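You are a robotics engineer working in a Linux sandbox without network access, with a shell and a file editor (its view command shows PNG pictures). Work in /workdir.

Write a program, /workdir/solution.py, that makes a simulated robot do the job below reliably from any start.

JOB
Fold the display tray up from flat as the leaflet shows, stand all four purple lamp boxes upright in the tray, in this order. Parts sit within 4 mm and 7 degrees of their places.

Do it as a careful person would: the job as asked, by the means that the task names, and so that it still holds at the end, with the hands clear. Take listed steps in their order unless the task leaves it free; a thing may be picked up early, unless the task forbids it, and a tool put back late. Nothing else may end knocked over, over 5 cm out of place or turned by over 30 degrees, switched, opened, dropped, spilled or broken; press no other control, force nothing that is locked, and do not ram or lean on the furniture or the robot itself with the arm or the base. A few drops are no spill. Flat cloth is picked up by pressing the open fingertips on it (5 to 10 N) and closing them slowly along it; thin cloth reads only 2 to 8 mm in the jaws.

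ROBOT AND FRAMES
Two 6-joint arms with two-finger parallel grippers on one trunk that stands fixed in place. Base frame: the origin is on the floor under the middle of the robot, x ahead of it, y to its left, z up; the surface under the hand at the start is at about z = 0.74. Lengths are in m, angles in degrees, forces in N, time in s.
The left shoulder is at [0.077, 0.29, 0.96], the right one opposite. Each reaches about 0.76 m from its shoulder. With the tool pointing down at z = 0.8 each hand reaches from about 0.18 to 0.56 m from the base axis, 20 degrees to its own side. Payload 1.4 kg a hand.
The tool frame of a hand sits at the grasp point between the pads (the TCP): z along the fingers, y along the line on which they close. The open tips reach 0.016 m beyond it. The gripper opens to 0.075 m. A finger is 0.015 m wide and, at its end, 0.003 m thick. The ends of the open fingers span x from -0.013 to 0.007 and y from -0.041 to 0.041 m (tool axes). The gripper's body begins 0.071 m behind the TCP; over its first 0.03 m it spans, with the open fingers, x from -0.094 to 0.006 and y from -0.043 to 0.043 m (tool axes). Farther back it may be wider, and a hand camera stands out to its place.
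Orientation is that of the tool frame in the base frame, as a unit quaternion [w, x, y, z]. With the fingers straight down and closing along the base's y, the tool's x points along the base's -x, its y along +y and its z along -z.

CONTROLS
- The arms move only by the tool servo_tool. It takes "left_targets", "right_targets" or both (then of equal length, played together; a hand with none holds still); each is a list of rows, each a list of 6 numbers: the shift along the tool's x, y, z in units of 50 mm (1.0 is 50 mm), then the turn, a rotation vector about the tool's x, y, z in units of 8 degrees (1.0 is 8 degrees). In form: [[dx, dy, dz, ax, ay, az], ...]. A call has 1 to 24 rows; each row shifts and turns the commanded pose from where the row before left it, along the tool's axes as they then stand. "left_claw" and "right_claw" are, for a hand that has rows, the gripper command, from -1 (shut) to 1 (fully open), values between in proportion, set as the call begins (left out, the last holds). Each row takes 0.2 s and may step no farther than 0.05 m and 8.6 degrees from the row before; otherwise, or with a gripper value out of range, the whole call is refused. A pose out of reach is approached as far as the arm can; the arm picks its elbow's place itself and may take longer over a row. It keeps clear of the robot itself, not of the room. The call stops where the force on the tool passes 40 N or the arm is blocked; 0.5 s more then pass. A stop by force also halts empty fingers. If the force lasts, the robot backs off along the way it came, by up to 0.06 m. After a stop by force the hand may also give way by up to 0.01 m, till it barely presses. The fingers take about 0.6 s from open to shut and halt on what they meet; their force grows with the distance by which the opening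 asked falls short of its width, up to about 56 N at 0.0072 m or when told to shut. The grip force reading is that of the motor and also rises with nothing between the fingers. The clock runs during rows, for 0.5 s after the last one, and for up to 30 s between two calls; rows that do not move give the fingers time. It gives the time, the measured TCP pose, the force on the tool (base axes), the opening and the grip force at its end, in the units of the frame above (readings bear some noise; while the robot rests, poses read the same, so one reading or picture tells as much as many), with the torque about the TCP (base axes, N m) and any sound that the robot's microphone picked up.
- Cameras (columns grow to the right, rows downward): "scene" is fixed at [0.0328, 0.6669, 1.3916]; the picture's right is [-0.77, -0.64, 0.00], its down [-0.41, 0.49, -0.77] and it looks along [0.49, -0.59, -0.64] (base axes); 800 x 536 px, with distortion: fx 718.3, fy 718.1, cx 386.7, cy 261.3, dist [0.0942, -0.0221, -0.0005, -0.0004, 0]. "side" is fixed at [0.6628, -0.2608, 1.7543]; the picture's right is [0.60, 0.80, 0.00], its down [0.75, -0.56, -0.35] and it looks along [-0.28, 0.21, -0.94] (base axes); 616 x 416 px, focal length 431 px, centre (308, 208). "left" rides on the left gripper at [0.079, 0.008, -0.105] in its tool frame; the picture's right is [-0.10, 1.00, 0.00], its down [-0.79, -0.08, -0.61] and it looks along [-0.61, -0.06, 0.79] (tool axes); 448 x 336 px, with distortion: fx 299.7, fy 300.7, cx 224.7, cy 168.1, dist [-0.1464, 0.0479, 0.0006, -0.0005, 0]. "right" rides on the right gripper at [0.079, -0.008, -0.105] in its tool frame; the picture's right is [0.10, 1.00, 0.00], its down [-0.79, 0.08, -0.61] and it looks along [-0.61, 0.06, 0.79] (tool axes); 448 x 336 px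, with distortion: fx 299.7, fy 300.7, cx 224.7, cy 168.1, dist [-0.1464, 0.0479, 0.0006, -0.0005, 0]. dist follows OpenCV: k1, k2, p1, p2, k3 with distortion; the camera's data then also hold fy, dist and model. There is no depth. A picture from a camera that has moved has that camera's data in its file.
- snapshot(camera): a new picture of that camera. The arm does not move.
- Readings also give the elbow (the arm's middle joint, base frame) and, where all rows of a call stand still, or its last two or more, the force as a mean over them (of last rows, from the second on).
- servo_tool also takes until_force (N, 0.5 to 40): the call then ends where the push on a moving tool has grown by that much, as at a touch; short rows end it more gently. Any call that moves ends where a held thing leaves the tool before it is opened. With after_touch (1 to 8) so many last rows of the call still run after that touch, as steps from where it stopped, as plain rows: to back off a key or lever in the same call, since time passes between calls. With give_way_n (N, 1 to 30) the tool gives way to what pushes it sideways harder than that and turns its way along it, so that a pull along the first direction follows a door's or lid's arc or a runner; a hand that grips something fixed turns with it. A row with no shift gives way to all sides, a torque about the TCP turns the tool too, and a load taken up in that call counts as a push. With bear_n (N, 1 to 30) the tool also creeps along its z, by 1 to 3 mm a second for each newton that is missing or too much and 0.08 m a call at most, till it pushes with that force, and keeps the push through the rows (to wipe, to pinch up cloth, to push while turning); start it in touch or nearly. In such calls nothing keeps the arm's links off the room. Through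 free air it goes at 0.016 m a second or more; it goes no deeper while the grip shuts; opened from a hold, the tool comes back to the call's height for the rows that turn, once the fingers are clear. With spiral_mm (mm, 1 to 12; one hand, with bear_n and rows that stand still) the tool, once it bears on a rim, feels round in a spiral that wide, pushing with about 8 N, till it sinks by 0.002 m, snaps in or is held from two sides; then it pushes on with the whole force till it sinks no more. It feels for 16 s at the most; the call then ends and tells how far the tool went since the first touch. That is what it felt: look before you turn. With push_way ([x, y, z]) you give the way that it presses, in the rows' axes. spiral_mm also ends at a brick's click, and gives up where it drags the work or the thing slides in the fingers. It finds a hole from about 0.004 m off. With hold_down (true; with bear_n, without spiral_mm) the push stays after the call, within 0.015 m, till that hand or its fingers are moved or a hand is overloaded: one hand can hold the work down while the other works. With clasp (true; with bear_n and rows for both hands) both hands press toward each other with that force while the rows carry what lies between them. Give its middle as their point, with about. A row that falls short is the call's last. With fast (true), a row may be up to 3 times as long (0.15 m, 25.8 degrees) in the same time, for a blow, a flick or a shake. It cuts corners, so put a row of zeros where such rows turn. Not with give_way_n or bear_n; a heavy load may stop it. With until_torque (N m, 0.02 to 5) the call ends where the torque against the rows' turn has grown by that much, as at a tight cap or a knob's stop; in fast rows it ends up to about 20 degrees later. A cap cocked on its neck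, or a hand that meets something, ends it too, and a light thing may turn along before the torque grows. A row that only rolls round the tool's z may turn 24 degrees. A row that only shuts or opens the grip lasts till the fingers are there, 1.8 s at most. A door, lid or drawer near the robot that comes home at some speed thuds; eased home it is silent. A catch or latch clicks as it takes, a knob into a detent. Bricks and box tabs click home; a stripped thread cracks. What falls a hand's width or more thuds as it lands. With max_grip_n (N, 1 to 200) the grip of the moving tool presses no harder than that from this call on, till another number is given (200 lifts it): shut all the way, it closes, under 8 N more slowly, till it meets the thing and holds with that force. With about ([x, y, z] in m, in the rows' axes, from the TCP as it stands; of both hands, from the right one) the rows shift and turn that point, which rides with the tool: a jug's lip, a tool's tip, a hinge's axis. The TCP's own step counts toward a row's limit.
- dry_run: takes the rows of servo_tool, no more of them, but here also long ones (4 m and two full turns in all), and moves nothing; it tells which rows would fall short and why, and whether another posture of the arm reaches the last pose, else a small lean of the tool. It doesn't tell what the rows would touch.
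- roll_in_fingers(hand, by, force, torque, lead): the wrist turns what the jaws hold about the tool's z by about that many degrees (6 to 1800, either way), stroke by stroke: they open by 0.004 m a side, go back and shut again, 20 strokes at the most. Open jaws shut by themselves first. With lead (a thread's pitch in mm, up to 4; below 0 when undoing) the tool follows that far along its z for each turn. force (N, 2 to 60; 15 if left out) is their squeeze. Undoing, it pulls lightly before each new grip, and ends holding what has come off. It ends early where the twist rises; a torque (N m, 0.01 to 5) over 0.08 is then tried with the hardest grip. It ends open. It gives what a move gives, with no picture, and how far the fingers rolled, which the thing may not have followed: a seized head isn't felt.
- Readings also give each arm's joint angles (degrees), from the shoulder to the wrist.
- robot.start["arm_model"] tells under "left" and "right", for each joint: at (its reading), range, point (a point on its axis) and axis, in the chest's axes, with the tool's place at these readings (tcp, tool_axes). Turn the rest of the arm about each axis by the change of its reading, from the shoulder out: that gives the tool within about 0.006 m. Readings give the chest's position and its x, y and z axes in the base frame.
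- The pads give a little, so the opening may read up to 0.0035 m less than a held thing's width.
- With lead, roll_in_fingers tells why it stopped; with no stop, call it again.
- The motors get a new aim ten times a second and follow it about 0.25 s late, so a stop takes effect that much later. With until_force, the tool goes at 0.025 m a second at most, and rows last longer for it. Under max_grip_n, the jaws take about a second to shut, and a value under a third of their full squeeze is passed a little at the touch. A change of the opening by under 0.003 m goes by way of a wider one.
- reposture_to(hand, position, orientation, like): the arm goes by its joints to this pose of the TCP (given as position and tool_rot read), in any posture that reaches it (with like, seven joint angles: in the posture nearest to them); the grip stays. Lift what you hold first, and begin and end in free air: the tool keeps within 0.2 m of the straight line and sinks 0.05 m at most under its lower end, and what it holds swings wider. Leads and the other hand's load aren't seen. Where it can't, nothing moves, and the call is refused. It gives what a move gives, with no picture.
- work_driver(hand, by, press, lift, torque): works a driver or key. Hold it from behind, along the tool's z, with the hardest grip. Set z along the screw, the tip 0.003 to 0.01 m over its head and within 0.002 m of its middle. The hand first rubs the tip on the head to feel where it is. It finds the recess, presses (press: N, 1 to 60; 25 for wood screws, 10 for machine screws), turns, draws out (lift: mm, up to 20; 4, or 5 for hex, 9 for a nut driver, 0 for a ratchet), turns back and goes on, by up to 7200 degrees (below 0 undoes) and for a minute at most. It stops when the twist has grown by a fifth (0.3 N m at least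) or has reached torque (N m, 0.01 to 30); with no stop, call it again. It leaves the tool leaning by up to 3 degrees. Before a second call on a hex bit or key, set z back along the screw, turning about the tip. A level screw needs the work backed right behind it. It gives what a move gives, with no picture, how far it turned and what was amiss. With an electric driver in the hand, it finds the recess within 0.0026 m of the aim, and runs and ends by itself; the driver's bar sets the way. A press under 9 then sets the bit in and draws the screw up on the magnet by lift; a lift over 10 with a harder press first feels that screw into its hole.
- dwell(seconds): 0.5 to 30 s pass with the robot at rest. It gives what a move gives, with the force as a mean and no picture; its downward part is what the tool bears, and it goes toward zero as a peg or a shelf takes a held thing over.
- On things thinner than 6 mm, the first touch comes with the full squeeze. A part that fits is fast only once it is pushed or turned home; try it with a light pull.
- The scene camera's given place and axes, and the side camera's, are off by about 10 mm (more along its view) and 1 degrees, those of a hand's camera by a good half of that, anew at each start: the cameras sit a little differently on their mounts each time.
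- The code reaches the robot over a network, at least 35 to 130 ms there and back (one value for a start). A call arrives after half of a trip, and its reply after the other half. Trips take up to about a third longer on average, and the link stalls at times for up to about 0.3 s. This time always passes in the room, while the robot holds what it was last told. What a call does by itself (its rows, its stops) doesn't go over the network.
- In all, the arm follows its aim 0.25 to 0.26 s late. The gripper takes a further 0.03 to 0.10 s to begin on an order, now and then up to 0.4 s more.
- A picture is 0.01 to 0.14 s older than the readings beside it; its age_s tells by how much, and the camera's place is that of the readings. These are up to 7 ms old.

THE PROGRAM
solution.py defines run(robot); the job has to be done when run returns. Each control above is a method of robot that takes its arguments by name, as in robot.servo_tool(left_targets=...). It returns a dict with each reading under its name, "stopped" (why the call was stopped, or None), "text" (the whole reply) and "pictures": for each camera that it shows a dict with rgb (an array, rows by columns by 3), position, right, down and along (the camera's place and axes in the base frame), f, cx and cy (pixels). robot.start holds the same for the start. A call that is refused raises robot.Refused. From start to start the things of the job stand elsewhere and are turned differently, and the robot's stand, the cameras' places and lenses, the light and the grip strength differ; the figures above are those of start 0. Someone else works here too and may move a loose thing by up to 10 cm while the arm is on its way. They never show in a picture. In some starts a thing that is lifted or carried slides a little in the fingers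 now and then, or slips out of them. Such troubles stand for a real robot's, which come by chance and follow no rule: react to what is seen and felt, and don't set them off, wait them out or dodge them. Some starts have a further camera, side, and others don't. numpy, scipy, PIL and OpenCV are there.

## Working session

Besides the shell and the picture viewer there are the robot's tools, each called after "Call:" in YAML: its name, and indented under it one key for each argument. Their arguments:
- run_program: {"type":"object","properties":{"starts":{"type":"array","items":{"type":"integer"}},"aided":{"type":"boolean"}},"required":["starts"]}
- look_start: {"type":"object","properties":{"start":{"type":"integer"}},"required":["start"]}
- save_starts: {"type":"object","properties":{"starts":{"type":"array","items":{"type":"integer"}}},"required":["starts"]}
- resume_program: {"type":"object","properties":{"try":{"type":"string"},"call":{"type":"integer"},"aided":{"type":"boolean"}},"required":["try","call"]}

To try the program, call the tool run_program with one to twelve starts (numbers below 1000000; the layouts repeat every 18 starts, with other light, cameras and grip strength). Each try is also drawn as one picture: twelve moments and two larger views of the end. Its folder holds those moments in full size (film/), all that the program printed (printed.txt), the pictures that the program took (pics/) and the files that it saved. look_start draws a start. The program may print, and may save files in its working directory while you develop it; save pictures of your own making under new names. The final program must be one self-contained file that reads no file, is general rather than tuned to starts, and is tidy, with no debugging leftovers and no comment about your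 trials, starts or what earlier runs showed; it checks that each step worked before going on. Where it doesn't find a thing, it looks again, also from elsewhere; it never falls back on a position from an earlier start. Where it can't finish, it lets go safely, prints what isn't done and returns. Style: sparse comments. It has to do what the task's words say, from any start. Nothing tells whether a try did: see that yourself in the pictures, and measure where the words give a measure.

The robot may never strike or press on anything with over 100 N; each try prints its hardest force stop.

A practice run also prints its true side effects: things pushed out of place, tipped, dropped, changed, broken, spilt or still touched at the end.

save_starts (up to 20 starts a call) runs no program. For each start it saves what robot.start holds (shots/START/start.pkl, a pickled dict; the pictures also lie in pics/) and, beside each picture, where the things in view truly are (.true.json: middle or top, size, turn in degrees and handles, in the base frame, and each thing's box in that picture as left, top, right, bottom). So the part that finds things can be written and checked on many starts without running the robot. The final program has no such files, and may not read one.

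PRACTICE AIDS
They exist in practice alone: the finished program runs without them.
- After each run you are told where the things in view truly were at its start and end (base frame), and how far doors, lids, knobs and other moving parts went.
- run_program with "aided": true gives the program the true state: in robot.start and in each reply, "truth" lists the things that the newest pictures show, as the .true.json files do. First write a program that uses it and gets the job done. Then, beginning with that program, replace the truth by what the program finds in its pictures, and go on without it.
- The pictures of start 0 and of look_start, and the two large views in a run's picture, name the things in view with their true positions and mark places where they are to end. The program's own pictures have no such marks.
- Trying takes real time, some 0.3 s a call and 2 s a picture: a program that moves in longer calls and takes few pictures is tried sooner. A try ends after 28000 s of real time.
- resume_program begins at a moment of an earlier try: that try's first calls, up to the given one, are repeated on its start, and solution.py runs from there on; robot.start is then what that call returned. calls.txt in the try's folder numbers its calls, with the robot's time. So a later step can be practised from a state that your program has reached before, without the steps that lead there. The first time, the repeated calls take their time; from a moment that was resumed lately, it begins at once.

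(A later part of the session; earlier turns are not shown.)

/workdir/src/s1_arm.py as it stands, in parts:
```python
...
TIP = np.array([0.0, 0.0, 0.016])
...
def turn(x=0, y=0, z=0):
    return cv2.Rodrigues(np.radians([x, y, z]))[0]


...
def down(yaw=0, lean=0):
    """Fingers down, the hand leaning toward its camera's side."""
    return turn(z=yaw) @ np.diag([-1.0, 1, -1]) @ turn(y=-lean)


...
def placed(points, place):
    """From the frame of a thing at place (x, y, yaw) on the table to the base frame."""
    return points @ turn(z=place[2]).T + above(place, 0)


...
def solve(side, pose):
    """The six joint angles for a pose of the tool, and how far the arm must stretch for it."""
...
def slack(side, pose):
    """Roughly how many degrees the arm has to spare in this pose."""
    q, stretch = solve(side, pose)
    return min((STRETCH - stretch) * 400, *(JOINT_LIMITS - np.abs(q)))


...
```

```bash
cd /workdir/src; cat s5_job.py; cat dbg.py; cat build.py; cat sub.py
```

```text
# ---------------------------------------------------------------- the job

SURVEY = ((0.22, 0.19, 0.26, 0, 0), (0.22, 0.43, 0.26, 0, 0), (0.42, 0.45, 0.29, 0, 15),
          (0.43, 0.2, 0.29, 0, 15), (0.33, 0.28, 0.26, -90, 0))
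WIDER_SURVEY = ((0.24, 0.22, 0.26, -90, -15), (0.24, 0.36, 0.26, 90, 0), (0.44, 0.38, 0.24, 70, 0),
                (0.5, 0.3, 0.24, 0, 10), (0.48, 0.22, 0.22, -90, 0))
INNER_END = 0.1173


class Job:
    def __init__(self, robot):
        self.rig = Rig(robot)
        self.tray, self.bench = Tray(self.rig.hands), Bench()
        self.front_place = self.work_place = None
        self.filled = []

    def steps(self):
        return (("finding the blank and the boxes", self.find_things),
                ("clearing room to work", self.clear_room),
                ("raising the front wall", lambda: self.raise_wall(FRONT, self.front_place)),
                ("raising the back wall", lambda: self.raise_wall(BACK, self.work_place)),
                ("turning in the ears", self.turn_ears),
                ("locking the end walls", self.lock_ends),
                ("squaring the walls", self.square_walls),
                ("standing the boxes in the tray", self.fill))

    # -- looking

    def survey(self, stations):
        views = []
        for x, y, z, yaw, lean in stations:
            self.rig.travel({hand: (above((x, y * hand.side), z), down(yaw * hand.side, lean))
                             for hand in self.rig.hands}, 0.18, width=OPEN, wait=2, max_grip_n=200)
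            views += [hand.view() for hand in self.rig.hands]
        return views

    def find_things(self):
        views = []
        for stations in (SURVEY, WIDER_SURVEY):
            views += self.survey(stations)
            for hand in self.rig.hands:
                hand.mount = find_mount([view for view in views if view.hand is hand])
            for view in views:
                view.settle()
            ranked = sorted(((*self.tray.discover(view), view) for view in views), key=lambda entry: -entry[0])
            trace("discover", [(int(s), p) for s, p, _ in ranked[:4]])  #D
            self.tray.state[Tray.PLACE] = ranked[0][1]
            self.tray.touched(0.05)
            sightings = 0
            for score, place, view in ranked:
                if score > 100 and length((place - self.tray.place)[:2]) < 0.05:
                    view.settle()
                    sightings += self.tray.observe(view, span=0.05)
            for view in views:
                view.settle()
                self.bench.note(view)
            self.bench.boxes = locate_boxes(views, 4)
            if sightings and len(self.bench.boxes) == 4 and all(hand.mount for hand in self.rig.hands):
                break
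        else:
            raise Unfinished("they don't all show in the pictures")
        edge = self.bench.front_edge()
        self.work_place = np.array([max(0.37, edge + 0.1), 0, 0])
        wall = LongWall(self.rig.left, FRONT)
        for yaw in range(0, 30, 5):
            reach = -(turn(z=yaw) @ [-0.107, wall.ALONG, 0])[0]
            self.front_place = np.array([max(0.36, edge + 0.03 + reach), 0, yaw])
            R = turn(z=yaw) @ wall.rot(50)
            if slack(1, (placed(wall.crease, self.front_place) - 0.038 * R[:, 2], R)) > 0:
                break
        trace("edge", edge, self.front_place, self.work_place)  #D

    def look(self, hand, *unsure, holding=False):
        """A fresh look at the tray from above the hand's own end, or failing that from elsewhere."""
        if not holding:
            hand.other.rest()
        for point, yaw in (([0, 0.16, 0.125], -90), ([-0.03, 0.2, 0.2], -60), ([0.03, 0.24, 0.24], -90)):
            work = Work(hand, self.tray.place)
            poses = [work.at(point, down(y, lean)) for y in (yaw, -45, 0) for lean in (10 * holding, 20, 35)]
            hand.travel(max(poses, key=lambda pose: min(slack(hand.side, pose), 2)), width=OPEN, wait=2, max_grip_n=200)
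            view = hand.view()
            if self.tray.observe(view, unsure):
                self.bench.note(view)
                return Work(hand, self.tray.place)
        raise Unfinished("the tray doesn't show in the pictures")

    # -- moving the blank

    def bring_to(self, goal, tolerance):
        for _ in range(6):
            if length((self.tray.place - goal) * [1, 0.5, 0.004]) < tolerance:
                return
            if self.tray.angle("wall", FRONT) > 55:
                holder = self.hold(self.rig.left, FRONT, press=False)
                holder.shift(goal)
                self.let_go(holder)
            else:
                push_blank(self.rig, self.tray.place, goal)
            self.tray.state[Tray.PLACE] = goal
            self.tray.touched(0.03)
            self.look(self.rig.left)
        raise Unfinished("the tray won't slide to where the hands can work on it")

    # -- moving boxes

    def elbow_room(self, xy):
        """How far a box standing here is from where the blank and the hands will pass; below zero it is in the way."""
        beside_front = np.r_[placed(np.array([0, 0.14, 0]), self.front_place)[:2], self.front_place[2]]
        gaps = [outside(xy, self.work_place, (0.175, 0.33)), outside(xy, self.work_place, (0.165, 0.485)),
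                outside(xy, beside_front, (0.175, 0.19))]
        for place in np.linspace(self.tray.place, self.front_place, 6):
            gaps.append(outside(xy, place, (WALL_EDGE, FLAP_EDGE)) - 0.055)
            for side, k in blank_sides(self.tray.place, self.front_place).items():
                tip = placed(np.array([0.06 * k, 0.18 * side, 0]), place)[:2]
                gaps.append(length(xy - tip) - 0.14)
        return np.min(gaps, axis=0)

    def parking(self, box):
        """Free spots out of the way, the best first."""
        spots = GRID[::3, ::3].reshape(-1, 2)
        costs = (length(spots - box[:2]) + 30 * np.maximum(0, 0.012 - self.elbow_room(spots))
                 + 100 * np.maximum(0, 0.055 - cell(self.bench.room(self.tray.place), spots))
                 + 100 * np.maximum(0, 0.1 - self.bench.distance(spots, box))
                 + 6 * np.maximum(0, length(np.abs(spots) - (0.06, 0.3)) - 0.5))
        return [(costs[i], spots[i]) for i in np.argsort(costs)[:40]]

    def plan_carry(self, box, goals):
        """The hand, grip and goal that cost least. goals(hand) lists (cost, place, yaw of the hand, most lean)."""
        plans = []
        for hand in self.rig.hands:
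            ahead, ends = bearing(hand.side, box), goals(hand)
            for quarter, lean in product(range(-2, 3), (-25, -12, 0, 12, 25, 35, 45, 55)):
                yaw = ahead + (box[2] - ahead + 45) % 90 - 45 + 90 * quarter
                spare = grip_slack(hand.side, box, yaw, lean)
                if spare < 0:
                    continue
                own = 0.003 * abs(lean - 12) + 0.03 * max(0, 8 - spare) + 30 * self.bench.crowding(box, box, yaw, lean)
                for cost, xy, end_yaw, most in ends:
                    if lean <= most and grip_slack(hand.side, xy, end_yaw, lean) > 2:
                        total = own + cost + 0.0005 * abs(end_yaw - yaw) + 30 * self.bench.crowding(box, xy, end_yaw, lean)
                        plans.append((total, Carrier(self.bench, box, hand, yaw, lean), xy, end_yaw))
                        break
        for _, carrier, xy, end_yaw in sorted(plans, key=lambda plan: plan[0]):
            way = [grip_pose(at, yaw, carrier.lean, back=back)
                   for at, yaw in ((box, carrier.yaw), (xy, end_yaw)) for back in (0.06, 0)]
            if min(box[0], xy[0]) > 0.3 or carrier.hand.clears_trunk(*way):
                return carrier, xy, end_yaw
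        raise Unfinished("a box stands out of reach")

    def pick(self, box, goals):
        """Looks at a box from close by till the hand is squarely over it, and takes it. None if it isn't there."""
        hand = self.rig.left if box[1] > 0 else self.rig.right
        yaw = bearing(hand.side, box)
        pose = max((grip_pose(box, yaw, lean, back=0.11) for lean in (0, 12, 25, 35, 45)),
                   key=lambda pose: min(3, slack(hand.side, pose), (pose[0][0] - 0.2) * 100))
        plan = None
        for _ in range(4):
            hand.other.rest()
            hand.travel(pose, 0.125, width=OPEN, wait=2, max_grip_n=200)
            view = hand.view()
            self.bench.note(view)
            score, place = find_face(view, box, 0.04)
            trace_box(self, "face %.2f" % score, place)  #D
            if score < 0.45:
                return None
            box[:] = place
            if plan:
                carrier, twist = plan[0], (place[2] - plan[0].yaw + 45) % 90 - 45
                carrier.yaw += twist
                if abs(twist) < 8 and length(grip_pose(box, carrier.yaw, carrier.lean, back=0.06)[0] - pose[0]) < 0.012:
                    return plan if carrier.take() else None
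            plan = self.plan_carry(box, goals)
            hand, pose = plan[0].hand, grip_pose(box, plan[0].yaw, plan[0].lean, back=0.06)
            trace("plan", hand.name, "yaw %.0f lean %.0f" % (plan[0].yaw, plan[0].lean), plan[1:])  #D
        return None

    def find_boxes(self):
        views, wanted = [], 4 - len(self.filled)
        for stations in (SURVEY, WIDER_SURVEY):
            views += self.survey(stations)
            known = [np.r_[placed(np.array([0, y, 0]), self.tray.place)[:2], self.tray.place[2]] for y in self.filled]
            self.bench.boxes = locate_boxes(views, wanted, known)
            if len(self.bench.boxes) == wanted:
                return
        raise Unfinished("a box doesn't show in the pictures")

    def park(self, box):
        spots = self.parking(box)
        plan = self.pick(box, lambda hand: [(cost, xy, bearing(hand.side, xy), 55) for cost, xy in spots])
        if plan:
            carrier, xy, yaw = plan
            carrier.carry(*self.bench.lane(box, xy, self.tray.place, 0), yaw)
            held = carrier.holds()
            carrier.set_down(box)
            score, place = find_face(carrier.hand.view(), box, 0.03)
            trace_box(self, "parked %.2f" % score, place, held)  #D
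            if score > 0.45:
                box[:] = place
                return
        self.find_boxes()

    def clear_room(self):
        for _ in range(10):
            in_the_way = [box for box in self.bench.boxes if self.elbow_room(box[:2]) < 0]
            if not in_the_way:
                self.look(self.rig.right)
                self.look(self.rig.left)
                if all(self.elbow_room(box[:2]) > -0.01 for box in self.bench.boxes):
                    return
            else:
                self.park(max(in_the_way, key=lambda box: box[0] + abs(box[1])))
        raise Unfinished("boxes are still in the way")

    # -- folding

    def raise_wall(self, k, place):
        hand = self.rig.left
        wall = LongWall(hand, k)
        for _ in range(10):
            angle = self.tray.angle("wall", k)
            if angle > 79:
                return
            self.bring_to(place, 0.014 if angle < 6 else 0.03)
            wall.raise_from(self.tray.place, angle)
            self.tray.touched()
            if k == BACK:
                self.tray.expect(("wall", FRONT), self.tray.angle("wall", FRONT))
            self.tray.expect(("wall", k), 15 if angle < 6 else 70)
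            self.look(hand, ("wall", k))
        raise Unfinished("it won't stay up")

    def hold(self, hand, k, press=True):
        for _ in range(3):
            holder = Holder(self.look(hand), k)
            held = holder.take(press)
            self.tray.touched(0.006)
            self.tray.expect(("wall", k), 90)
            if held:
                return holder
            holder.release()
        raise Unfinished("the wall can't be gripped")

    def let_go(self, holder):
        holder.release()
        self.tray.touched(0.006)
        self.tray.expect(("wall", holder.k), 84)

    def turn_ears(self):
        for hand, k in product(self.rig.hands, (BACK, FRONT)):
            holder = self.hold(hand.other, k)
            sweep_ear(self.look(hand, holding=True), k)
            self.tray.expect(("ear", k, hand.side), 85, 10)
            self.tray.touched(0.003)
            self.look(hand, holding=True)
            hand.rest()
            self.let_go(holder)

    def lock_ends(self):
        for hand in self.rig.hands[::-1]:
            holder = self.hold(hand.other, FRONT)
            clicked = roll_end(self.look(hand, holding=True), holder)
            for name in ("outer", "top", "inner"):
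                self.tray.expect((name, hand.side), 90, 3)
            self.tray.touched(0.003)
            if not clicked:
                hand.view()  #D
                raise Unfinished("a tab didn't click")
            hand.rest()
            self.let_go(holder)
            seat_top(self.look(hand))

    def square_walls(self):
        for k in (BACK, FRONT):
            self.let_go(self.hold(self.rig.left, k))
        self.look(self.rig.left)

    def fill(self):
        pass

    def withdraw(self):
        for hand in self.rig.hands:
            hand.go(width=OPEN, wait=3, max_grip_n=200)
        for hand in self.rig.hands:
            hand.rest()


def run(robot):
    job = Job(robot)
    steps = job.steps()
    steps = trace_start(job, steps)  #D
    for i, (task, step) in enumerate(steps):
        try:
            trace_step(job, task)  #D
            step()
        except (Unfinished, robot.Refused) as why:
            print(f"Stopped while {task}: {why}. Not done: {', '.join(name for name, _ in steps[i:])}.")
            break
    trace_step(job, "end")  #D
    job.withdraw()

# ================================================================ development only
import pickle, base64, zlib, sys
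np.set_printoptions(precision=3, suppress=True, linewidth=220)
DEV = dict(calls=0, t=0, truth={}, boxes=[], shots=[], job=None)
def trace(*a): print('%d/%.0f' % (DEV['calls'], DEV['t']), *a, file=open('log.txt', 'a'))
def note_truth(r):
    boxes = [x for x in r.get('truth') or [] if x['name'].startswith('purple')]
    DEV['boxes'] = boxes
    for x in r.get('truth') or []:
        if x['name'].startswith('display'): DEV['truth'][x['name'][13:]] = x
def short(name): return ''.join(w[0] for w in name.split())
def truth_line():
    T = DEV['truth']
    if '' not in T: return ''
    t = T['']
    return '| ' + ' '.join('%s=%.0f' % (short(k), x['now']) for k, x in sorted(T.items()) if k and abs(x['now']) > 1.5) + ' T%s' % [*t['centre'][:2], round((t['yaw'] + 180) % 180 - 90), t['tilt']]
PLAIN = ('stopped', 'text', 'position', 'tool_rot', 'wrist_force', 'mean force', '_moment', 'grip_width', 'gripper_force', 'joint angles', 'elbow', 'allow a turn', 'chest', 'truth', 'pictures', 'stops so far')
def trace_reply(rig):
    r = rig.last; DEV['calls'] += 1; DEV['t'] = r['t']; note_truth(r)
    for k in r:
        if k != 't' and not any(w in k for w in PLAIN): trace('  EXTRA', k, str(r[k])[:200])
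    if r['stopped']: trace('  STOP', r['stopped'][:150])
def trace_reach(hand, point, R, spot):
    s = slack(hand.side, (point - R @ spot, R)); f = sys._getframe(2)
    names = []
    while f and len(names) < 3: names.append(f.f_code.co_name); f = f.f_back
    if s < -1.5 and 'look' not in names: trace('  REACH %.0f' % s, hand.name, names, solve(hand.side, (point - R @ spot, R))[0].round())
def label(name):
    side = {1: 'l', -1: 'r'}; k = {1: 'b', -1: 'f'}
    return k[name[1]] + 'w' if name[0] == 'wall' else side[name[2]] + k[name[1]] + 'e' if name[0] == 'ear' else side[name[1]] + {'outer': 'ow', 'top': 'wt', 'inner': 'iw'}[name[0]]
def trace_fit(tray, view, state, surprise, hits, share, moved):
    est = ' '.join('%s=%.0f' % (label(n), a) for n, a in zip(tray.shape.names[1:], state[21:]) if abs(a) > 1.5)
    trace('fit', view.hand.name[0], 'sur %.0f hits %d sh %.2f%s' % (surprise, hits, share, ' MOVED' * (moved > .01)), est, '[%.3f %.3f %.1f]' % tuple(state[18:21]), truth_line())
def trace_work(work, tag, *more):
    h = work.hand
    trace(tag, h.name[0], (work.point() * 1000).round(1), 'F', (-work.load()[0]).round().astype(int), 'w %.1f' % (h.width * 1000), *more, truth_line())
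def trace_drag(rig, goals, *more):
    trace('drag', [((h.pose[0] + h.pose[1] @ TIP - g) * 1000).round() for h, g in goals.items()], *more, truth_line())
def trace_dry(text):
    DEV['calls'] += 1; trace('dry', text[:300].replace('\n', ' '))
def trace_box(job, tag, place, *more):
    near = sorted(DEV['boxes'], key=lambda b: length(np.array(b['centre'][:2]) - place[:2]))[:1]
    trace(tag, place, *more, *['err %s yaw %.0f z %.3f tilt %s' % (((place[:2] - b['centre'][:2]) * 1000).round(1), (place[2] - b['yaw'] + 45) % 90 - 45, b['centre'][2], b['tilt']) for b in near])
def job_state(job):
    return dict(tray=(job.tray.state, job.tray.doubt), mounts=[h.mount for h in job.rig.hands], bench=job.bench.__dict__, truth=DEV['truth'], calls=DEV['calls'],
                rest={k: v for k, v in job.__dict__.items() if k not in ('rig', 'tray', 'bench')})
def trace_step(job, task):
    trace('=====', task, truth_line(), *[h.errors.round(1) for h in job.rig.hands])
    pickle.dump(job_state(job), open('ck_%s.pkl' % '_'.join(task.split()[:3]), 'wb')); pickle.dump(DEV['shots'], open('shots.pkl', 'wb'))
def traced_view(self):
    r = self.rig.robot.snapshot(camera=self.name); DEV['calls'] += 1; note_truth(r); job = DEV['job']; pic = r['pictures'][self.name]
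    DEV['shots'].append(dict(call=DEV['calls'], hand=self.name, reading=self.reading, width=self.width, pic={k: v for k, v in pic.items() if k != 'rgb'}, state=job.tray.state.copy(), doubt=job.tray.doubt.copy(),
                             mount=self.mount, truth=dict(DEV['truth']), boxes=DEV['boxes'], by=[sys._getframe(i).f_code.co_name for i in (1, 2)]))
    return View(pic, self)
Hand.view = traced_view
def trace_start(job, steps):
    DEV['job'] = job; note_truth(job.rig.last)
    if RESUME:
        s = pickle.loads(zlib.decompress(base64.b64decode(RESUME)))
        job.tray.state, job.tray.doubt = s['tray']; job.bench.__dict__.update(s['bench']); job.__dict__.update(s['rest']); DEV['truth'] = {**s['truth'], **DEV['truth']}; DEV['calls'] = s['calls']
        for h, m in zip(job.rig.hands, s['mounts']): h.mount, h.errors = m, job.tray.state[job.tray.slots[h]]
    return HOOK(job, steps[FIRST:LAST])
def HOOK(job, steps): return steps
import sys, base64, zlib, re
# build.py final | build.py dev [first last [checkpoint [hook]]]
src = ''.join(open('/workdir/src/%s.py' % n).read() for n in ('s1_arm', 's2_see', 's3_room', 's4_fold', 's5_job'))
a = sys.argv[1:] + [None] * 5
if a[0] == 'final':
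    src = ''.join(l for l in src.splitlines(True) if not l.rstrip().endswith('#D'))
else:
    ck = base64.b64encode(zlib.compress(open(a[3], 'rb').read())).decode() if a[3] and a[3] != '-' else ''
    src += open('/workdir/src/dbg.py').read() + 'FIRST, LAST, RESUME = %s, %s, %r\n' % (a[1] or 0, a[2] or 99, ck) + (open(a[4]).read() if a[4] else '')
compile(src, 'solution.py', 'exec'); open('/workdir/solution.py', 'w').write(src); print(len(src.splitlines()), 'lines')
def sub(f,a,b,n=1):
    s=open(f).read(); assert s.count(a)>=1,(f,a); open(f,'w').write(s.replace(a,b) if n==0 else s.replace(a,b,n))
def cut(f,a,b,new):
    s=open(f).read(); i=s.index(a); j=s.index(b,i) if b else len(s); open(f,'w').write(s[:i]+new+s[j:])
```

```bash
cd /workdir; grep -n -A120 "raising the front" runs/038_start9/log.txt | cut -c1-200 | head -130
```

```text
38:72/106 ===== raising the front wall |  T[0.382, -0.144, 21, 0] [ 1.2  0.8 -0.1  3.2  0.3 -0.3  0.1 -0.3 -0.1] [ 0.9 -0.4 -0.   0.3  0.6 -1.7  0.2 -0.5 -0.1]
39-74/111 drag [array([-1., -1.,  0.]), array([ 1., -0.,  2.])] [array([  0.   ,   0.   , -44.984]), array([ 0.   ,  0.   , 11.288])] {1: -1, -1: 1} |  T[0.382, -0.144, 21, 0]
40-75/115 drag [array([ 3., -4., -1.]), array([ 21., -11.,   3.])] |  T[0.373, -0.025, 5, 0]
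41-76/116 drag [array([-0.,  9., -1.]), array([1., 6., 3.])] |  T[0.362, -0.004, 3, 0]
42-80/124 fit l sur 2 hits 163 sh 0.86  [0.356 -0.000 4.4] |  T[0.362, -0.004, 3, 0]
43-83/129 land l [-77.1  96.6   3.4] F [ -2  -1 -14] w 65.7 lean -1.9 sh -1.2 |  T[0.362, -0.004, 3, 0]
44-86/131 cl l [-74.2  97.4   3.2] F [  0   0 -13] w 54.6 level -1.2 lean -1.9 sh -0.2 |  T[0.362, -0.004, 3, 0]
45-89/139 sq l [-78.3 100.4   0.7] F [  2   0 -23] w 54.2 lean -0.8 sh 0.4 |  T[0.362, -0.004, 3, 0]
46-90/141 rock l [-70.5 100.3   7.7] F [  1   0 -19] w 44.3 |  T[0.362, -0.004, 3, 0]
47-91/143 rock l [-52.3 100.4   5.4] F [  0   0 -15] w 12.4 |  T[0.362, -0.004, 3, 0]
48-96/149 fit l sur 14 hits 159 sh 0.98 fw=2 [0.354 0.000 4.9] |  T[0.36, -0.003, 4, 0]
49-99/154 land l [-79.6  93.2   4.9] F [ -2   0 -16] w 65.7 lean -3.4 sh -1.2 |  T[0.36, -0.003, 4, 0]
50-103/157 cl l [-75.   94.2   3.6] F [  1   1 -12] w 54.2 level -1.2 lean -1.9 sh -0.1 |  T[0.36, -0.004, 4, 0]
51-108/166 sq l [-77.3  96.6   1.9] F [  4   0 -23] w 53.9 lean -0.3 sh 0.8 |  T[0.36, -0.004, 4, 0]
52-109/168 rock l [-72.9  97.5   9.1] F [  2   2 -17] w 50.8 |  T[0.36, -0.004, 4, 0]
53-110/170 rock l [-49.4  97.3   2.2] F [  0   0 -15] w 0.0 |  T[0.36, -0.003, 4, 0]
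54-115/176 fit l sur 14 hits 159 sh 0.99 fw=2 [0.354 0.001 5.7] |  T[0.359, -0.003, 4, 0]
55-118/181 land l [-77.5  93.1   4.5] F [ -3  -1 -20] w 65.7 lean -3.0 sh -1.3 |  T[0.359, -0.003, 4, 0]
56-122/184 cl l [-74.7  94.1   3.5] F [  1  -2 -16] w 54.6 level -1.2 lean -1.6 sh -0.3 |  T[0.36, -0.003, 4, 0]
57-126/193 sq l [-78.2  97.7   0.9] F [  4   0 -25] w 54.2 lean -0.4 sh 0.7 |  T[0.36, -0.003, 4, 0]
58-127/196 rock l [-62.   97.    5.9] F [ -3   2 -18] w 24.8 |  T[0.36, -0.003, 4, 0]
59-131/200 fit l sur 12 hits 154 sh 0.95 fw=3 [0.354 0.001 5.5] |  T[0.36, -0.003, 4, 0]
60-134/205 land l [-75.4  93.7   4.6] F [ -1  -2 -20] w 66.3 lean -3.1 sh -1.2 |  T[0.36, -0.003, 4, 0]
61-138/209 cl l [-72.4  95.2   3.6] F [  3   0 -14] w 54.9 level -0.6 lean -1.1 sh 0.4 |  T[0.361, -0.003, 4, 0]
62-140/216 sq l [-76.7  98.6   0.7] F [  4   1 -24] w 54.9 lean -0.5 sh 0.6 |  T[0.362, -0.004, 4, 0]
63-141/217 rock l [-69.8  98.1   8.6] F [  3   0 -20] w 48.0 |  T[0.362, -0.004, 4, 0]
64-142/219 rock l [-52.1  98.4   8.5] F [  1  -1 -16] w 19.2 |  T[0.362, -0.004, 4, 0]
65-147/224 fit l sur 13 hits 162 sh 0.90 fw=3 [0.353 0.001 5.4] |  T[0.361, -0.003, 4, 0]
66-150/229 land l [-76.3  95.4   4.1] F [ -1   0 -17] w 65.7 lean -2.0 sh -1.2 |  T[0.361, -0.003, 4, 0]
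67-154/232 cl l [-73.4  95.9   3.8] F [  0  -1 -16] w 55.5 level -0.6 lean -1.4 sh 0.4 |  T[0.361, -0.003, 4, 0]
68-158/241 sq l [-76.9  98.5   0.8] F [  4  -1 -24] w 55.2 lean 0.1 sh 0.7 |  T[0.361, -0.003, 4, 0]
69-159/242 rock l [-71.2  98.5   9.6] F [  3   0 -24] w 51.8 |  T[0.361, -0.003, 4, 0]
70-160/244 rock l [-52.8  98.3   8.9] F [ -1   0 -17] w 18.6 |  T[0.361, -0.003, 4, 0]
71-165/250 fit l sur 11 hits 162 sh 0.99 fw=3 [0.352 0.002 5.8] |  T[0.36, -0.003, 4, 0]
72-168/254 land l [-75.7  94.3   4.7] F [ -1   0 -18] w 65.7 lean -2.7 sh -1.1 |  T[0.36, -0.003, 4, 0]
73-172/258 cl l [-73.1  95.3   3.5] F [  1   0 -18] w 55.2 level -0.6 lean -1.3 sh 0.2 |  T[0.36, -0.003, 4, 0]
74-176/266 sq l [-75.9  98.    1. ] F [  5   0 -24] w 54.9 lean -0.1 sh 0.7 |  T[0.36, -0.003, 4, 0]
75-177/268 rock l [-70.5  97.9   9.4] F [  2   0 -23] w 51.5 |  T[0.36, -0.003, 4, 0]
76-178/269 rock l [-53.4  98.1  10.2] F [  0  -1 -17] w 22.6 |  T[0.36, -0.003, 4, 0]
77-183/274 fit l sur 11 hits 162 sh 0.98 fw=3 [0.351 0.001 5.7] |  T[0.359, -0.003, 4, 0]
78-186/279 land l [-75.5  93.9   4.5] F [  0  -2 -18] w 65.4 lean -2.5 sh -1.2 |  T[0.359, -0.003, 4, 0]
79-190/283 cl l [-72.4  94.9   3.5] F [  2  -1 -18] w 56.1 level -0.6 lean -1.2 sh 0.2 |  T[0.359, -0.003, 4, 0]
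80-194/292 sq l [-75.8  97.9  -0.3] F [  5  -1 -25] w 56.1 lean -0.1 sh 0.8 |  T[0.36, -0.003, 4, 0]
81-195/293 rock l [-68.   97.3   8.9] F [ -3   1 -20] w 45.6 |  T[0.36, -0.003, 4, 0]
82-196/296 rock l [-45.9  97.5   5. ] F [ -1   0 -15] w 2.8 |  T[0.36, -0.003, 4, 0]
83-201/301 fit l sur 10 hits 158 sh 0.95 fw=4 [0.351 0.000 5.3] |  T[0.36, -0.003, 4, 0]
84-204/306 land l [-78.2  94.9   4.6] F [ -1   0 -19] w 65.7 lean -2.2 sh -1.2 |  T[0.36, -0.003, 4, 0]
85-207/308 cl l [-73.8  94.8   3.7] F [  1   0 -16] w 54.2 level -1.2 lean -1.6 sh -0.7 |  T[0.36, -0.003, 4, 0]
86-212/318 sq l [-76.4  98.4   0.2] F [  5   0 -25] w 53.9 lean -0.2 sh 0.8 |  T[0.36, -0.003, 4, 0]
87-213/319 rock l [-71.   98.    9.4] F [  5  -1 -26] w 53.3 | bw=16 T[0.36, -0.003, 4, 0]
88-214/321 rock l [-55.   98.4  11.5] F [  0  -1 -19] w 26.7 |  T[0.36, -0.003, 4, 0]
89-219/326 fit l sur 9 hits 156 sh 0.98 fw=5 [0.350 0.001 5.7] |  T[0.359, -0.003, 4, 0]
90-222/331 land l [-76.9  93.6   4.7] F [  0  -3 -20] w 66.3 lean -2.8 sh -1.2 |  T[0.359, -0.003, 4, 0]
91-227/335 cl l [-72.7  94.9   3.5] F [  2  -1 -17] w 54.9 level -0.6 lean -1.3 sh -0.2 |  T[0.36, -0.003, 5, 0]
92-231/344 sq l [-75.8  97.6   0.1] F [  5  -1 -24] w 54.6 lean 0.1 sh 0.7 | bw=2 T[0.36, -0.003, 4, 0]
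93-232/345 rock l [-71.1  97.4  10.2] F [  3   0 -23] w 53.9 | bw=18 T[0.36, -0.003, 4, 0]
94-233/346 rock l [-64.5  98.6  18.9] F [  4  -1 -20] w 49.0 | bw=40 T[0.36, -0.003, 4, 0]
95-238/352 fit l sur 1 hits 186 sh 0.96 fw=21 [0.350 0.001 5.5] | bw=16 T[0.36, -0.003, 4, 0]
96-240/355 land l [-74.7  87.3   4.2] F [  1   0 -11] w 71.9 | bw=16 T[0.36, -0.003, 4, 0]
97-241/361 close l [-72.   84.9  16.9] F [  7  -6 -25] w 22.6 | bw=34 T[0.368, -0.005, 5, 0]
98-242/364 held l [-23.   85.   35.8] F [ -2  -4 -16] w 2.2 lean 29.6 | bw=118 T[0.368, -0.005, 5, 0]
99-247/370 fit l sur 2 hits 153 sh 0.98 fw=60 [0.361 -0.001 5.4] | bw=59 T[0.369, -0.005, 4, 0]
100-247/370 ===== end | bw=59 T[0.369, -0.005, 4, 0] [ 1.2  0.9 -0.6  3.9  0.1 -0.3  0.  -0.3 -0. ] [ 0.9 -0.4 -0.1  0.4  0.6 -1.6  0.2 -0.5 -0.1]
```

```bash
cd /workdir; for s in 0 12; do grep -n -A70 "raising the front" runs/038_start$s/log.txt | cut -c1-200 | head -70; echo; done; ls runs/038_start9 runs/038_start9/film
```

```text
33:67/100 ===== raising the front wall |  T[0.508, -0.009, 14, 0] [-1.  -0.  -0.3 -0.9 -0.8 -0.5 -0.6 -0.9 -0.3] [-0.3  0.2  0.1  3.1 -3.3  0.1  0.1 -0.  -0.3]
34-69/106 drag [array([-0., -1.,  1.]), array([-1., -3.,  2.])] [array([ -0.727,  -4.965, -16.656]), array([  2.669, -19.881,  15.136])] {1: 1, -1: 1} |  T[0.508, -0.009, 14, 0]
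35-70/109 drag [array([14.,  1.,  1.]), array([-1., -2.,  1.])] |  T[0.467, 0.013, 19, 0]
36-71/110 drag [array([-3.,  1.,  1.]), array([-1., -2.,  1.])] |  T[0.461, 0.01, 21, 0]
37-75/119 fit l sur 0 hits 160 sh 0.98  [0.457 -0.001 19.5] |  T[0.46, 0.01, 21, 0]
38-78/123 land l [-76.1  97.8   3.9] F [ -1   0 -15] w 65.8 lean -2.1 sh -0.6 |  T[0.46, 0.01, 21, 0]
39-82/126 cl l [-73.3  98.2   4.1] F [  0   0 -13] w 54.6 level -1.2 lean -2.3 sh 0.2 |  T[0.459, 0.009, 21, 0]
40-86/135 sq l [-75.5 103.    1.3] F [  3   0 -23] w 54.2 lean -1.4 sh 1.1 |  T[0.459, 0.009, 21, 0]
41-87/136 rock l [-71.9 101.7  10.3] F [  3   0 -22] w 53.6 | fw=16 T[0.459, 0.009, 21, 0]
42-88/139 rock l [-59.1 100.3  11.5] F [  1   0 -17] w 24.4 | fw=12 T[0.458, 0.01, 21, 3]
43-93/144 fit l sur 3 hits 174 sh 0.97 fw=13 [0.452 0.000 20.7] | fw=12 T[0.453, 0.01, 22, 0]
44-95/148 land l [-74.6  89.8   5.1] F [ 1 -1 -8] w 72.0 | fw=12 T[0.453, 0.01, 22, 0]
45-96/154 close l [-73.   83.4  19.6] F [  4  -5 -18] w 19.2 | fw=30 T[0.466, 0.009, 23, 0]
46-97/156 held l [-20.9  84.   42.4] F [ -5  -4 -11] w 2.0 lean 28.0 | fw=116 T[0.466, 0.009, 23, 0]
47-102/162 fit l sur 2 hits 165 sh 0.99 fw=59 [0.465 -0.001 21.3] | fw=58 T[0.466, 0.009, 23, 0]
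48-104/166 close l [-42.7  84.   29.9] F [ 1 -1 -2] w 2.0 | fw=89 T[0.472, 0.005, 22, 0]
49-104/166   REACH -4 left ['at', 'swing', 'overfold'] [-17.  83.  34.  91. -50.  52.]
50-106/188 held l [-22.4  84.5  18.8] F [  2  -1 -10] w 2.0 lean 49.9 | fw=140 lfe=-7 rfe=-7 T[0.473, 0.003, 22, 0]
51-111/195 fit l sur 2 hits 161 sh 0.97 fw=84 [0.471 -0.006 21.4] | fw=84 T[0.474, 0.004, 23, 0]
52-111/195 ===== raising the back wall | fw=84 T[0.474, 0.004, 23, 0] [-1.  -0.  -0.4 -0.8 -1.  -0.5 -0.6 -0.9 -0.3] [-0.2  0.2  0.1  3.1 -3.3  0.1  0.1 -0.  -0.3]
53-113/197 fit l sur 1 hits 164 sh 0.98 fw=84 [0.471 -0.007 21.3] | fw=84 T[0.474, 0.004, 23, 0]
54-115/201 hold l [-47.8  36.6  19.5] F [ 2 -2 -1] w 2.0 | fw=90 T[0.471, 0.003, 23, 0]
55-119/207 released l [-49.6  66.9 117.4] F [0 1 1] w 45.2 | fw=84 T[0.397, 0.007, 1, 0]
56-121/209 fit l sur 0 hits 159 sh 0.97 fw=84 [0.395 -0.001 -0.3] | fw=84 T[0.397, 0.007, 1, 0]
57-124/214 land l [67.4 90.8  2.1] F [  1   0 -13] w 65.8 lean -2.8 sh -0.5 | fw=84 T[0.397, 0.007, 1, 0]
58-126/215 cl l [68.8 89.4  2.9] F [  0   1 -11] w 53.8 level -2.4 lean -2.2 sh 1.1 | fw=83 T[0.394, 0.006, 2, 0]
59-129/223 sq l [66.1 89.5  0.7] F [ -3   1 -23] w 52.6 lean -3.1 sh 0.9 | fw=83 T[0.394, 0.006, 2, 0]
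60-130/225 rock l [64.3 89.5  7.8] F [ -3  -1 -21] w 51.6 | bw=18 fw=83 T[0.394, 0.006, 2, 0]
61-131/226 rock l [58.2 90.  15.1] F [ -4   0 -15] w 49.0 | bw=41 fw=83 T[0.394, 0.006, 2, 0]
62-136/232 fit l sur 1 hits 176 sh 0.98 fw=84 bw=14 [0.388 -0.001 0.1] | bw=16 fw=83 T[0.39, 0.006, 2, 0]
63-138/236 land l [72.2 86.7  3.1] F [ 2 -1 -5] w 72.0 | bw=16 fw=83 T[0.39, 0.006, 2, 0]
64-139/238 close l [69.9 85.1 26.1] F [  0   0 -14] w 13.8 | bw=48 fw=83 T[0.385, 0.005, 2, 0]
65-140/240 held l [24.6 85.4 34.9] F [ 11   0 -19] w 2.0 lean 30.4 | bw=120 fw=83 T[0.385, 0.005, 2, 0]
66-145/246 fit l sur 2 hits 150 sh 0.99 fw=84 bw=61 [0.392 -0.006 1.9] | bw=60 fw=83 T[0.394, 0.002, 3, 0]
67-147/249 close l [45.9 89.5 30.7] F [-3  2 -2] w 2.0 | bw=89 fw=83 T[0.395, 0.0, 4, 1]
68-149/272 held l [21.7 87.2 21.7] F [  0  -1 -16] w 2.0 lean 48.4 | bw=136 fw=76 lbe=-2 rbe=-2 T[0.391, 0.001, 3, 3]
69-154/278 fit l sur 2 hits 164 sh 0.97 fw=77 bw=81 [0.388 -0.007 1.8] | bw=81 fw=76 T[0.39, 0.0, 3, 0]
70-154/278 ===== end | bw=81 fw=76 T[0.39, 0.0, 3, 0] [-1.  -0.  -0.4 -0.7 -1.  -0.5 -0.6 -0.9 -0.3] [-0.2  0.2  0.2  3.1 -3.2  0.1  0.1 -0.  -0.3]

31:53/79 ===== raising the front wall |  T[0.434, -0.17, -20, 0] [-0.   0.4 -0.7 -2.  -0.1 -2.2  0.2  0.8 -0.2] [-0.4 -0.1 -0.6 -1.2 -0.5 -1.  -0.2 -0.4 -0.3]
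32-55/84 drag [array([-2., -1.,  3.]), array([1., 1., 1.])] [array([ -7.456, -29.374, -27.826]), array([0.   , 0.   , 6.319])] {1: 1, -1: 1} |  T[0.434, -0.17, -20, 0]
33-57/92 drag [array([4., 1., 0.]), array([ -4., -26.,   2.])] |  T[0.352, -0.019, 3, 0]
34-58/93 drag [array([2., 2., 0.]), array([-3., -1.,  2.])] |  T[0.347, -0.002, 5, 0]
35-62/101 fit l sur 4 hits 162 sh 0.99  [0.356 -0.007 4.6] |  T[0.347, -0.001, 6, 0]
36-65/106 land l [-75.3  98.5   4.3] F [ -2  -1 -16] w 65.7 lean -2.5 sh -1.0 |  T[0.347, -0.001, 6, 0]
37-67/108 cl l [-73.3  98.4   4.1] F [  0  -2 -16] w 54.1 level -1.8 lean -2.5 sh -0.3 |  T[0.346, -0.001, 6, 0]
38-72/118 sq l [-74.6 103.3   0.4] F [  5   0 -24] w 53.5 lean -1.2 sh 1.3 |  T[0.346, -0.001, 6, 0]
39-73/120 rock l [-70.7 102.8  10.7] F [  2   1 -21] w 53.1 | fw=16 T[0.346, -0.001, 6, 0]
40-74/121 rock l [-53.1 102.5  11.3] F [  1   0 -17] w 23.4 |  T[0.346, -0.001, 6, 0]
41-79/127 fit l sur 13 hits 157 sh 0.97 fw=2 [0.356 -0.007 4.9] |  T[0.346, -0.001, 6, 0]
42-82/132 land l [-76.9  97.6   5.3] F [ -2  -2 -19] w 65.3 lean -4.1 sh -0.9 |  T[0.346, -0.001, 6, 0]
43-86/136 cl l [-73.2  98.1   4.1] F [  0  -1 -16] w 54.8 level -1.2 lean -2.3 sh -0.2 |  T[0.346, -0.001, 6, 0]
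44-90/146 sq l [-74.9 103.5   0.2] F [  4   0 -24] w 53.5 lean -1.2 sh 1.1 |  T[0.346, -0.001, 6, 0]
45-91/147 rock l [-70.3 102.   10.8] F [  4   1 -23] w 53.1 | fw=17 T[0.346, -0.001, 6, 0]
46-92/149 rock l [-60.  102.2  14.3] F [  1   1 -18] w 35.0 | fw=12 T[0.346, -0.001, 6, 3]
47-97/155 fit l sur 2 hits 160 sh 0.97 fw=13 [0.352 -0.004 6.1] | fw=12 T[0.342, 0.001, 7, 0]
48-99/159 land l [-75.   90.    4.8] F [ 1 -1 -9] w 71.6 | fw=12 T[0.342, 0.001, 7, 0]
49-100/165 close l [-73.9  86.2  14.9] F [  5  -5 -21] w 25.1 | fw=25 T[0.351, -0.001, 7, 0]
50-101/167 held l [-21.9  89.   40.7] F [ -4  -5 -17] w 2.0 lean 29.0 | fw=117 T[0.351, -0.001, 7, 0]
51-106/174 fit l sur 1 hits 146 sh 0.99 fw=56 [0.361 -0.007 6.6] | fw=55 T[0.351, -0.001, 7, 0]
52-108/178 close l [-38.9  84.1  28.7] F [ 2 -1 -4] w 2.0 | fw=88 T[0.358, -0.007, 7, 0]
53-110/201 held l [-20.5  86.1  17. ] F [  4  -3 -11] w 2.0 lean 50.0 | fw=140 lfe=-8 rfe=-8 T[0.358, -0.007, 7, 0]
54-115/208 fit l sur 1 hits 154 sh 0.99 fw=84 [0.368 -0.012 6.7] | fw=84 T[0.358, -0.007, 7, 0]
55-115/208 ===== raising the back wall | fw=84 T[0.358, -0.007, 7, 0] [-0.   0.6 -1.3 -1.5 -0.4 -2.2  0.2  0.7 -0.1] [-0.4 -0.1 -0.6 -1.2 -0.5 -1.  -0.2 -0.4 -0.3]
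56-117/210 fit l sur 0 hits 158 sh 0.99 fw=85 [0.367 -0.012 6.7] | fw=84 T[0.358, -0.007, 7, 0]
57-119/214 hold l [-45.2  34.4  19. ] F [ 3 -2 -1] w 2.0 | fw=89 T[0.359, -0.008, 8, 1]
58-123/219 released l [-49.1  65.2 117. ] F [0 0 2] w 44.9 | fw=84 T[0.36, 0.005, 0, 0]
59-125/221 fit l sur 0 hits 165 sh 0.99 fw=85 [0.370 0.001 -0.1] | fw=84 T[0.36, 0.005, 0, 0]
60-128/226 land l [67.7 90.9  1.4] F [ -3   2 -12] w 65.7 lean -2.9 sh -0.8 | fw=84 T[0.36, 0.005, 0, 0]
61-130/228 cl l [69.  89.9  2.2] F [ -3   1 -12] w 54.5 level -1.8 lean -2.0 sh 0.9 | bw=2 fw=84 T[0.358, 0.004, 1, 0]
62-132/236 sq l [66.9 90.7  0.5] F [ -2   1 -22] w 54.5 lean -2.9 sh 0.7 | fw=83 T[0.358, 0.004, 1, 0]
63-133/237 rock l [64.6 89.4  7.4] F [ -2   0 -22] w 53.8 | bw=18 fw=83 T[0.358, 0.004, 1, 0]
64-134/239 rock l [55.1 90.3 11.1] F [ -3   0 -15] w 39.6 | bw=14 fw=83 T[0.357, 0.004, 1, 0]
65-139/244 fit l sur 2 hits 163 sh 0.97 fw=84 bw=13 [0.367 0.001 0.5] | bw=13 fw=83 T[0.357, 0.005, 1, 0]
66-141/248 land l [72.3 87.   2.7] F [-1  1 -7] w 71.9 | bw=13 fw=83 T[0.357, 0.005, 1, 0]
67-142/254 close l [74.6 85.7 20.4] F [ -1   1 -14] w 17.8 | bw=36 fw=83 T[0.351, 0.003, 1, 0]
68-143/257 held l [46.1 83.4 41.8] F [ 10  -1 -21] w 9.9 lean 35.2 | bw=89 fw=83 T[0.351, 0.003, 1, 0]
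69-148/263 fit l sur 15 hits 157 sh 0.98 fw=84 bw=44 [0.360 -0.001 0.7] | bw=45 fw=83 T[0.35, 0.003, 1, 0]
70-150/267 land l [69.7 87.   2.7] F [ 1 -1 -6] w 71.9 | bw=45 fw=83 T[0.351, 0.003, 1, 0]
71-151/269 close l [54.3 88.   3.5] F [ 3  0 -8] w 2.3 | bw=84 fw=82 T[0.355, 0.003, 1, 0]
72-153/275 held l [50.2 82.2 12.9] F [  5   2 -21] w 2.3 lean 42.7 | bw=124 fw=82 T[0.351, 0.002, -1, 7]
73-158/282 fit l sur 0 hits 153 sh 0.99 fw=83 bw=70 [0.363 -0.003 -0.2] | bw=70 fw=82 T[0.355, 0.002, 1, 0]
74-160/285 close l [50.7 91.8 25.7] F [-3  1 -1] w 2.0 | bw=92 fw=82 T[0.359, 0.002, 1, 0]
75-162/308 held l [28.5 89.9 23.3] F [  1  -1 -19] w 2.0 lean 50.9 | bw=135 fw=80 lbe=-2 T[0.353, 0.004, -1, 7]
76-167/315 fit l sur 0 hits 163 sh 0.98 fw=81 bw=80 [0.360 0.000 -0.3] | bw=80 fw=80 T[0.35, 0.004, 0, 0]
77-167/315 ===== end | bw=80 fw=80 T[0.35, 0.004, 0, 0] [-0.   0.6 -1.3 -1.3 -0.4 -2.2  0.2  0.7 -0.1] [-0.4 -0.1 -0.6 -1.2 -0.5 -0.9 -0.2 -0.4 -0.3]

runs/038_start9:
calls.txt
ck_clearing_room_to.pkl
ck_end.pkl
ck_finding_the_blank.pkl
ck_raising_the_front.pkl
film
film.png
log.txt
pics
printed.txt
shots.pkl
solution.py

runs/038_start9/film:
00_0s.png
01_33s.png
02_51s.png
03_76s.png
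04_95s.png
05_124s.png
06_149s.png
07_185s.png
08_219s.png
09_271s.png
10_318s.png
11_375s.png
```

View /workdir/start0/pics/000_scene.png

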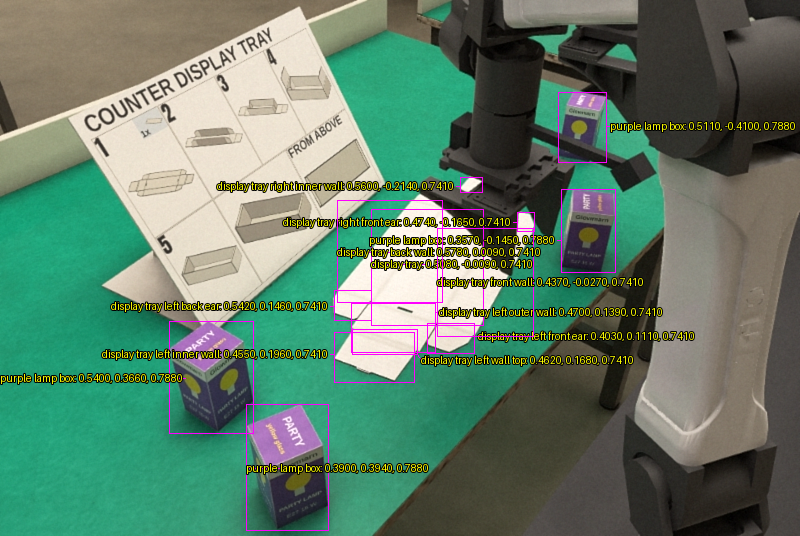

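```bash
cd /workdir/src; cat > /workdir/tmp/r1.py <<'E'
import sys; sys.path.insert(0,'/workdir')
import numpy as np
exec(''.join(l for n in ('s1_arm','s2_see') for l in open('/workdir/src/%s.py'%n) if not l.rstrip().endswith('#D')))
for place in ([0.36,0,5],[0.40,0,10],[0.46,0,20],[0.36,0,20],[0.46,0,35]):
  print(place)
  for side in (0,10,18,25):
    out=[]
    for lean in (0,16,30,40,50):
        R=turn(z=place[2])@turn(y=lean)@down(-90,side)
        p=placed(np.array([-0.0466,0.09,0.002]),np.array(place,float))-R@(TIP+[0,0.028,0])*1 if lean<45 else placed(np.array([-0.0466,0.09,0.002]),np.array(place,float))-0.038*R[:,2]
        out.append('%d:%4.0f'%(lean,slack(1,(p,R))))
    print('  side',side,*out, solve(1,(p,R))[0].round())
E
python3 /workdir/tmp/r1.py; sed -n 70,96p /workdir/runs/038_start9/calls.txt | cut -c1-160
```

```text
[0.36, 0, 5]
  side 0 0:  56 16:  39 30:  22 40:   9 50: -18 [-31.  83.  37. 105. -27.  65.]
  side 10 0:  46 16:  49 30:  31 40:  17 50:  -7 [-27.  74.  54.  93. -33.  66.]
  side 18 0:  39 16:  54 30:  38 40:  24 50:   1 [-24.  69.  64.  86. -39.  66.]
  side 25 0:  34 16:  48 30:  45 40:  30 50:   7 [-21.  65.  72.  80. -43.  67.]
[0.4, 0, 10]
  side 0 0:  52 16:  35 30:  17 40:   3 50: -24 [-28.  89.  23. 111. -28.  63.]
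  side 10 0:  54 16:  46 30:  28 40:  13 50: -16 [-25.  83.  33. 103. -35.  64.]
  side 18 0:  47 16:  54 30:  36 40:  21 50:  -5 [-22.  75.  51.  91. -40.  64.]
  side 25 0:  40 16:  55 30:  43 40:  28 50:   3 [-19.  70.  62.  83. -45.  64.]
[0.46, 0, 20]
  side 0 0:  44 16:  28 30:  10 40:  -9 50: -22 [-24.  88.  23. 109. -32.  58.]
  side 10 0:  58 16:  42 30:  24 40:   9 50: -18 [-21.  88.  23. 105. -39.  57.]
  side 18 0:  59 16:  53 30:  35 40:  20 50: -12 [-19.  86.  27.  99. -44.  56.]
  side 25 0:  52 16:  59 30:  45 40:  31 50:   3 [-16.  75.  50.  83. -49.  55.]
[0.36, 0, 20]
  side 0 0:  55 16:  44 30:  32 40:  21 50:   1 [-30.  70.  62.  86. -36.  53.]
  side 10 0:  48 16:  56 30:  44 40:  33 50:  13 [-26.  62.  76.  74. -42.  52.]
  side 18 0:  39 16:  47 30:  52 40:  43 50:  23 [-23.  57.  87.  64. -46.  50.]
  side 25 0:  31 16:  40 30:  48 40:  41 50:  32 [-21.  53.  95.  55. -51.  49.]
[0.46, 0, 35]
  side 0 0:  38 16:  31 30:  22 40:  11 50: -14 [-23.  88.  23. 101. -41.  44.]
  side 10 0:  56 16:  48 30:  38 40:  29 50:   8 [-21.  73.  53.  78. -46.  40.]
  side 18 0:  60 16:  62 30:  51 40:  42 50:  24 [-19.  64.  71.  62. -50.  36.]
  side 25 0:  52 16:  58 30:  50 40:  41 50:  33 [-17.  58.  84.  48. -54.  31.]
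70 102.1 s servo_tool
71 105.9 s servo_tool
72 105.9 s snapshot
73 109.3 s servo_tool
74 110.8 s servo_tool
75 115.0 s servo_tool
76 116.0 s servo_tool
77 118.3 s servo_tool
78 121.3 s servo_tool
79 123.8 s servo_tool
80 123.9 s snapshot
81 126.0 s servo_tool
82 127.4 s servo_tool
83 128.6 s servo_tool
84 129.3 s servo_tool
85 130.1 s servo_tool
86 131.3 s servo_tool
87 132.5 s servo_tool
88 133.2 s servo_tool
89 139.4 s servo_tool
90 140.9 s servo_tool
91 142.7 s servo_tool
92 143.9 s servo_tool
93 145.3 s servo_tool
94 146.3 s servo_tool
95 148.7 s servo_tool
96 148.7 s snapshot
```

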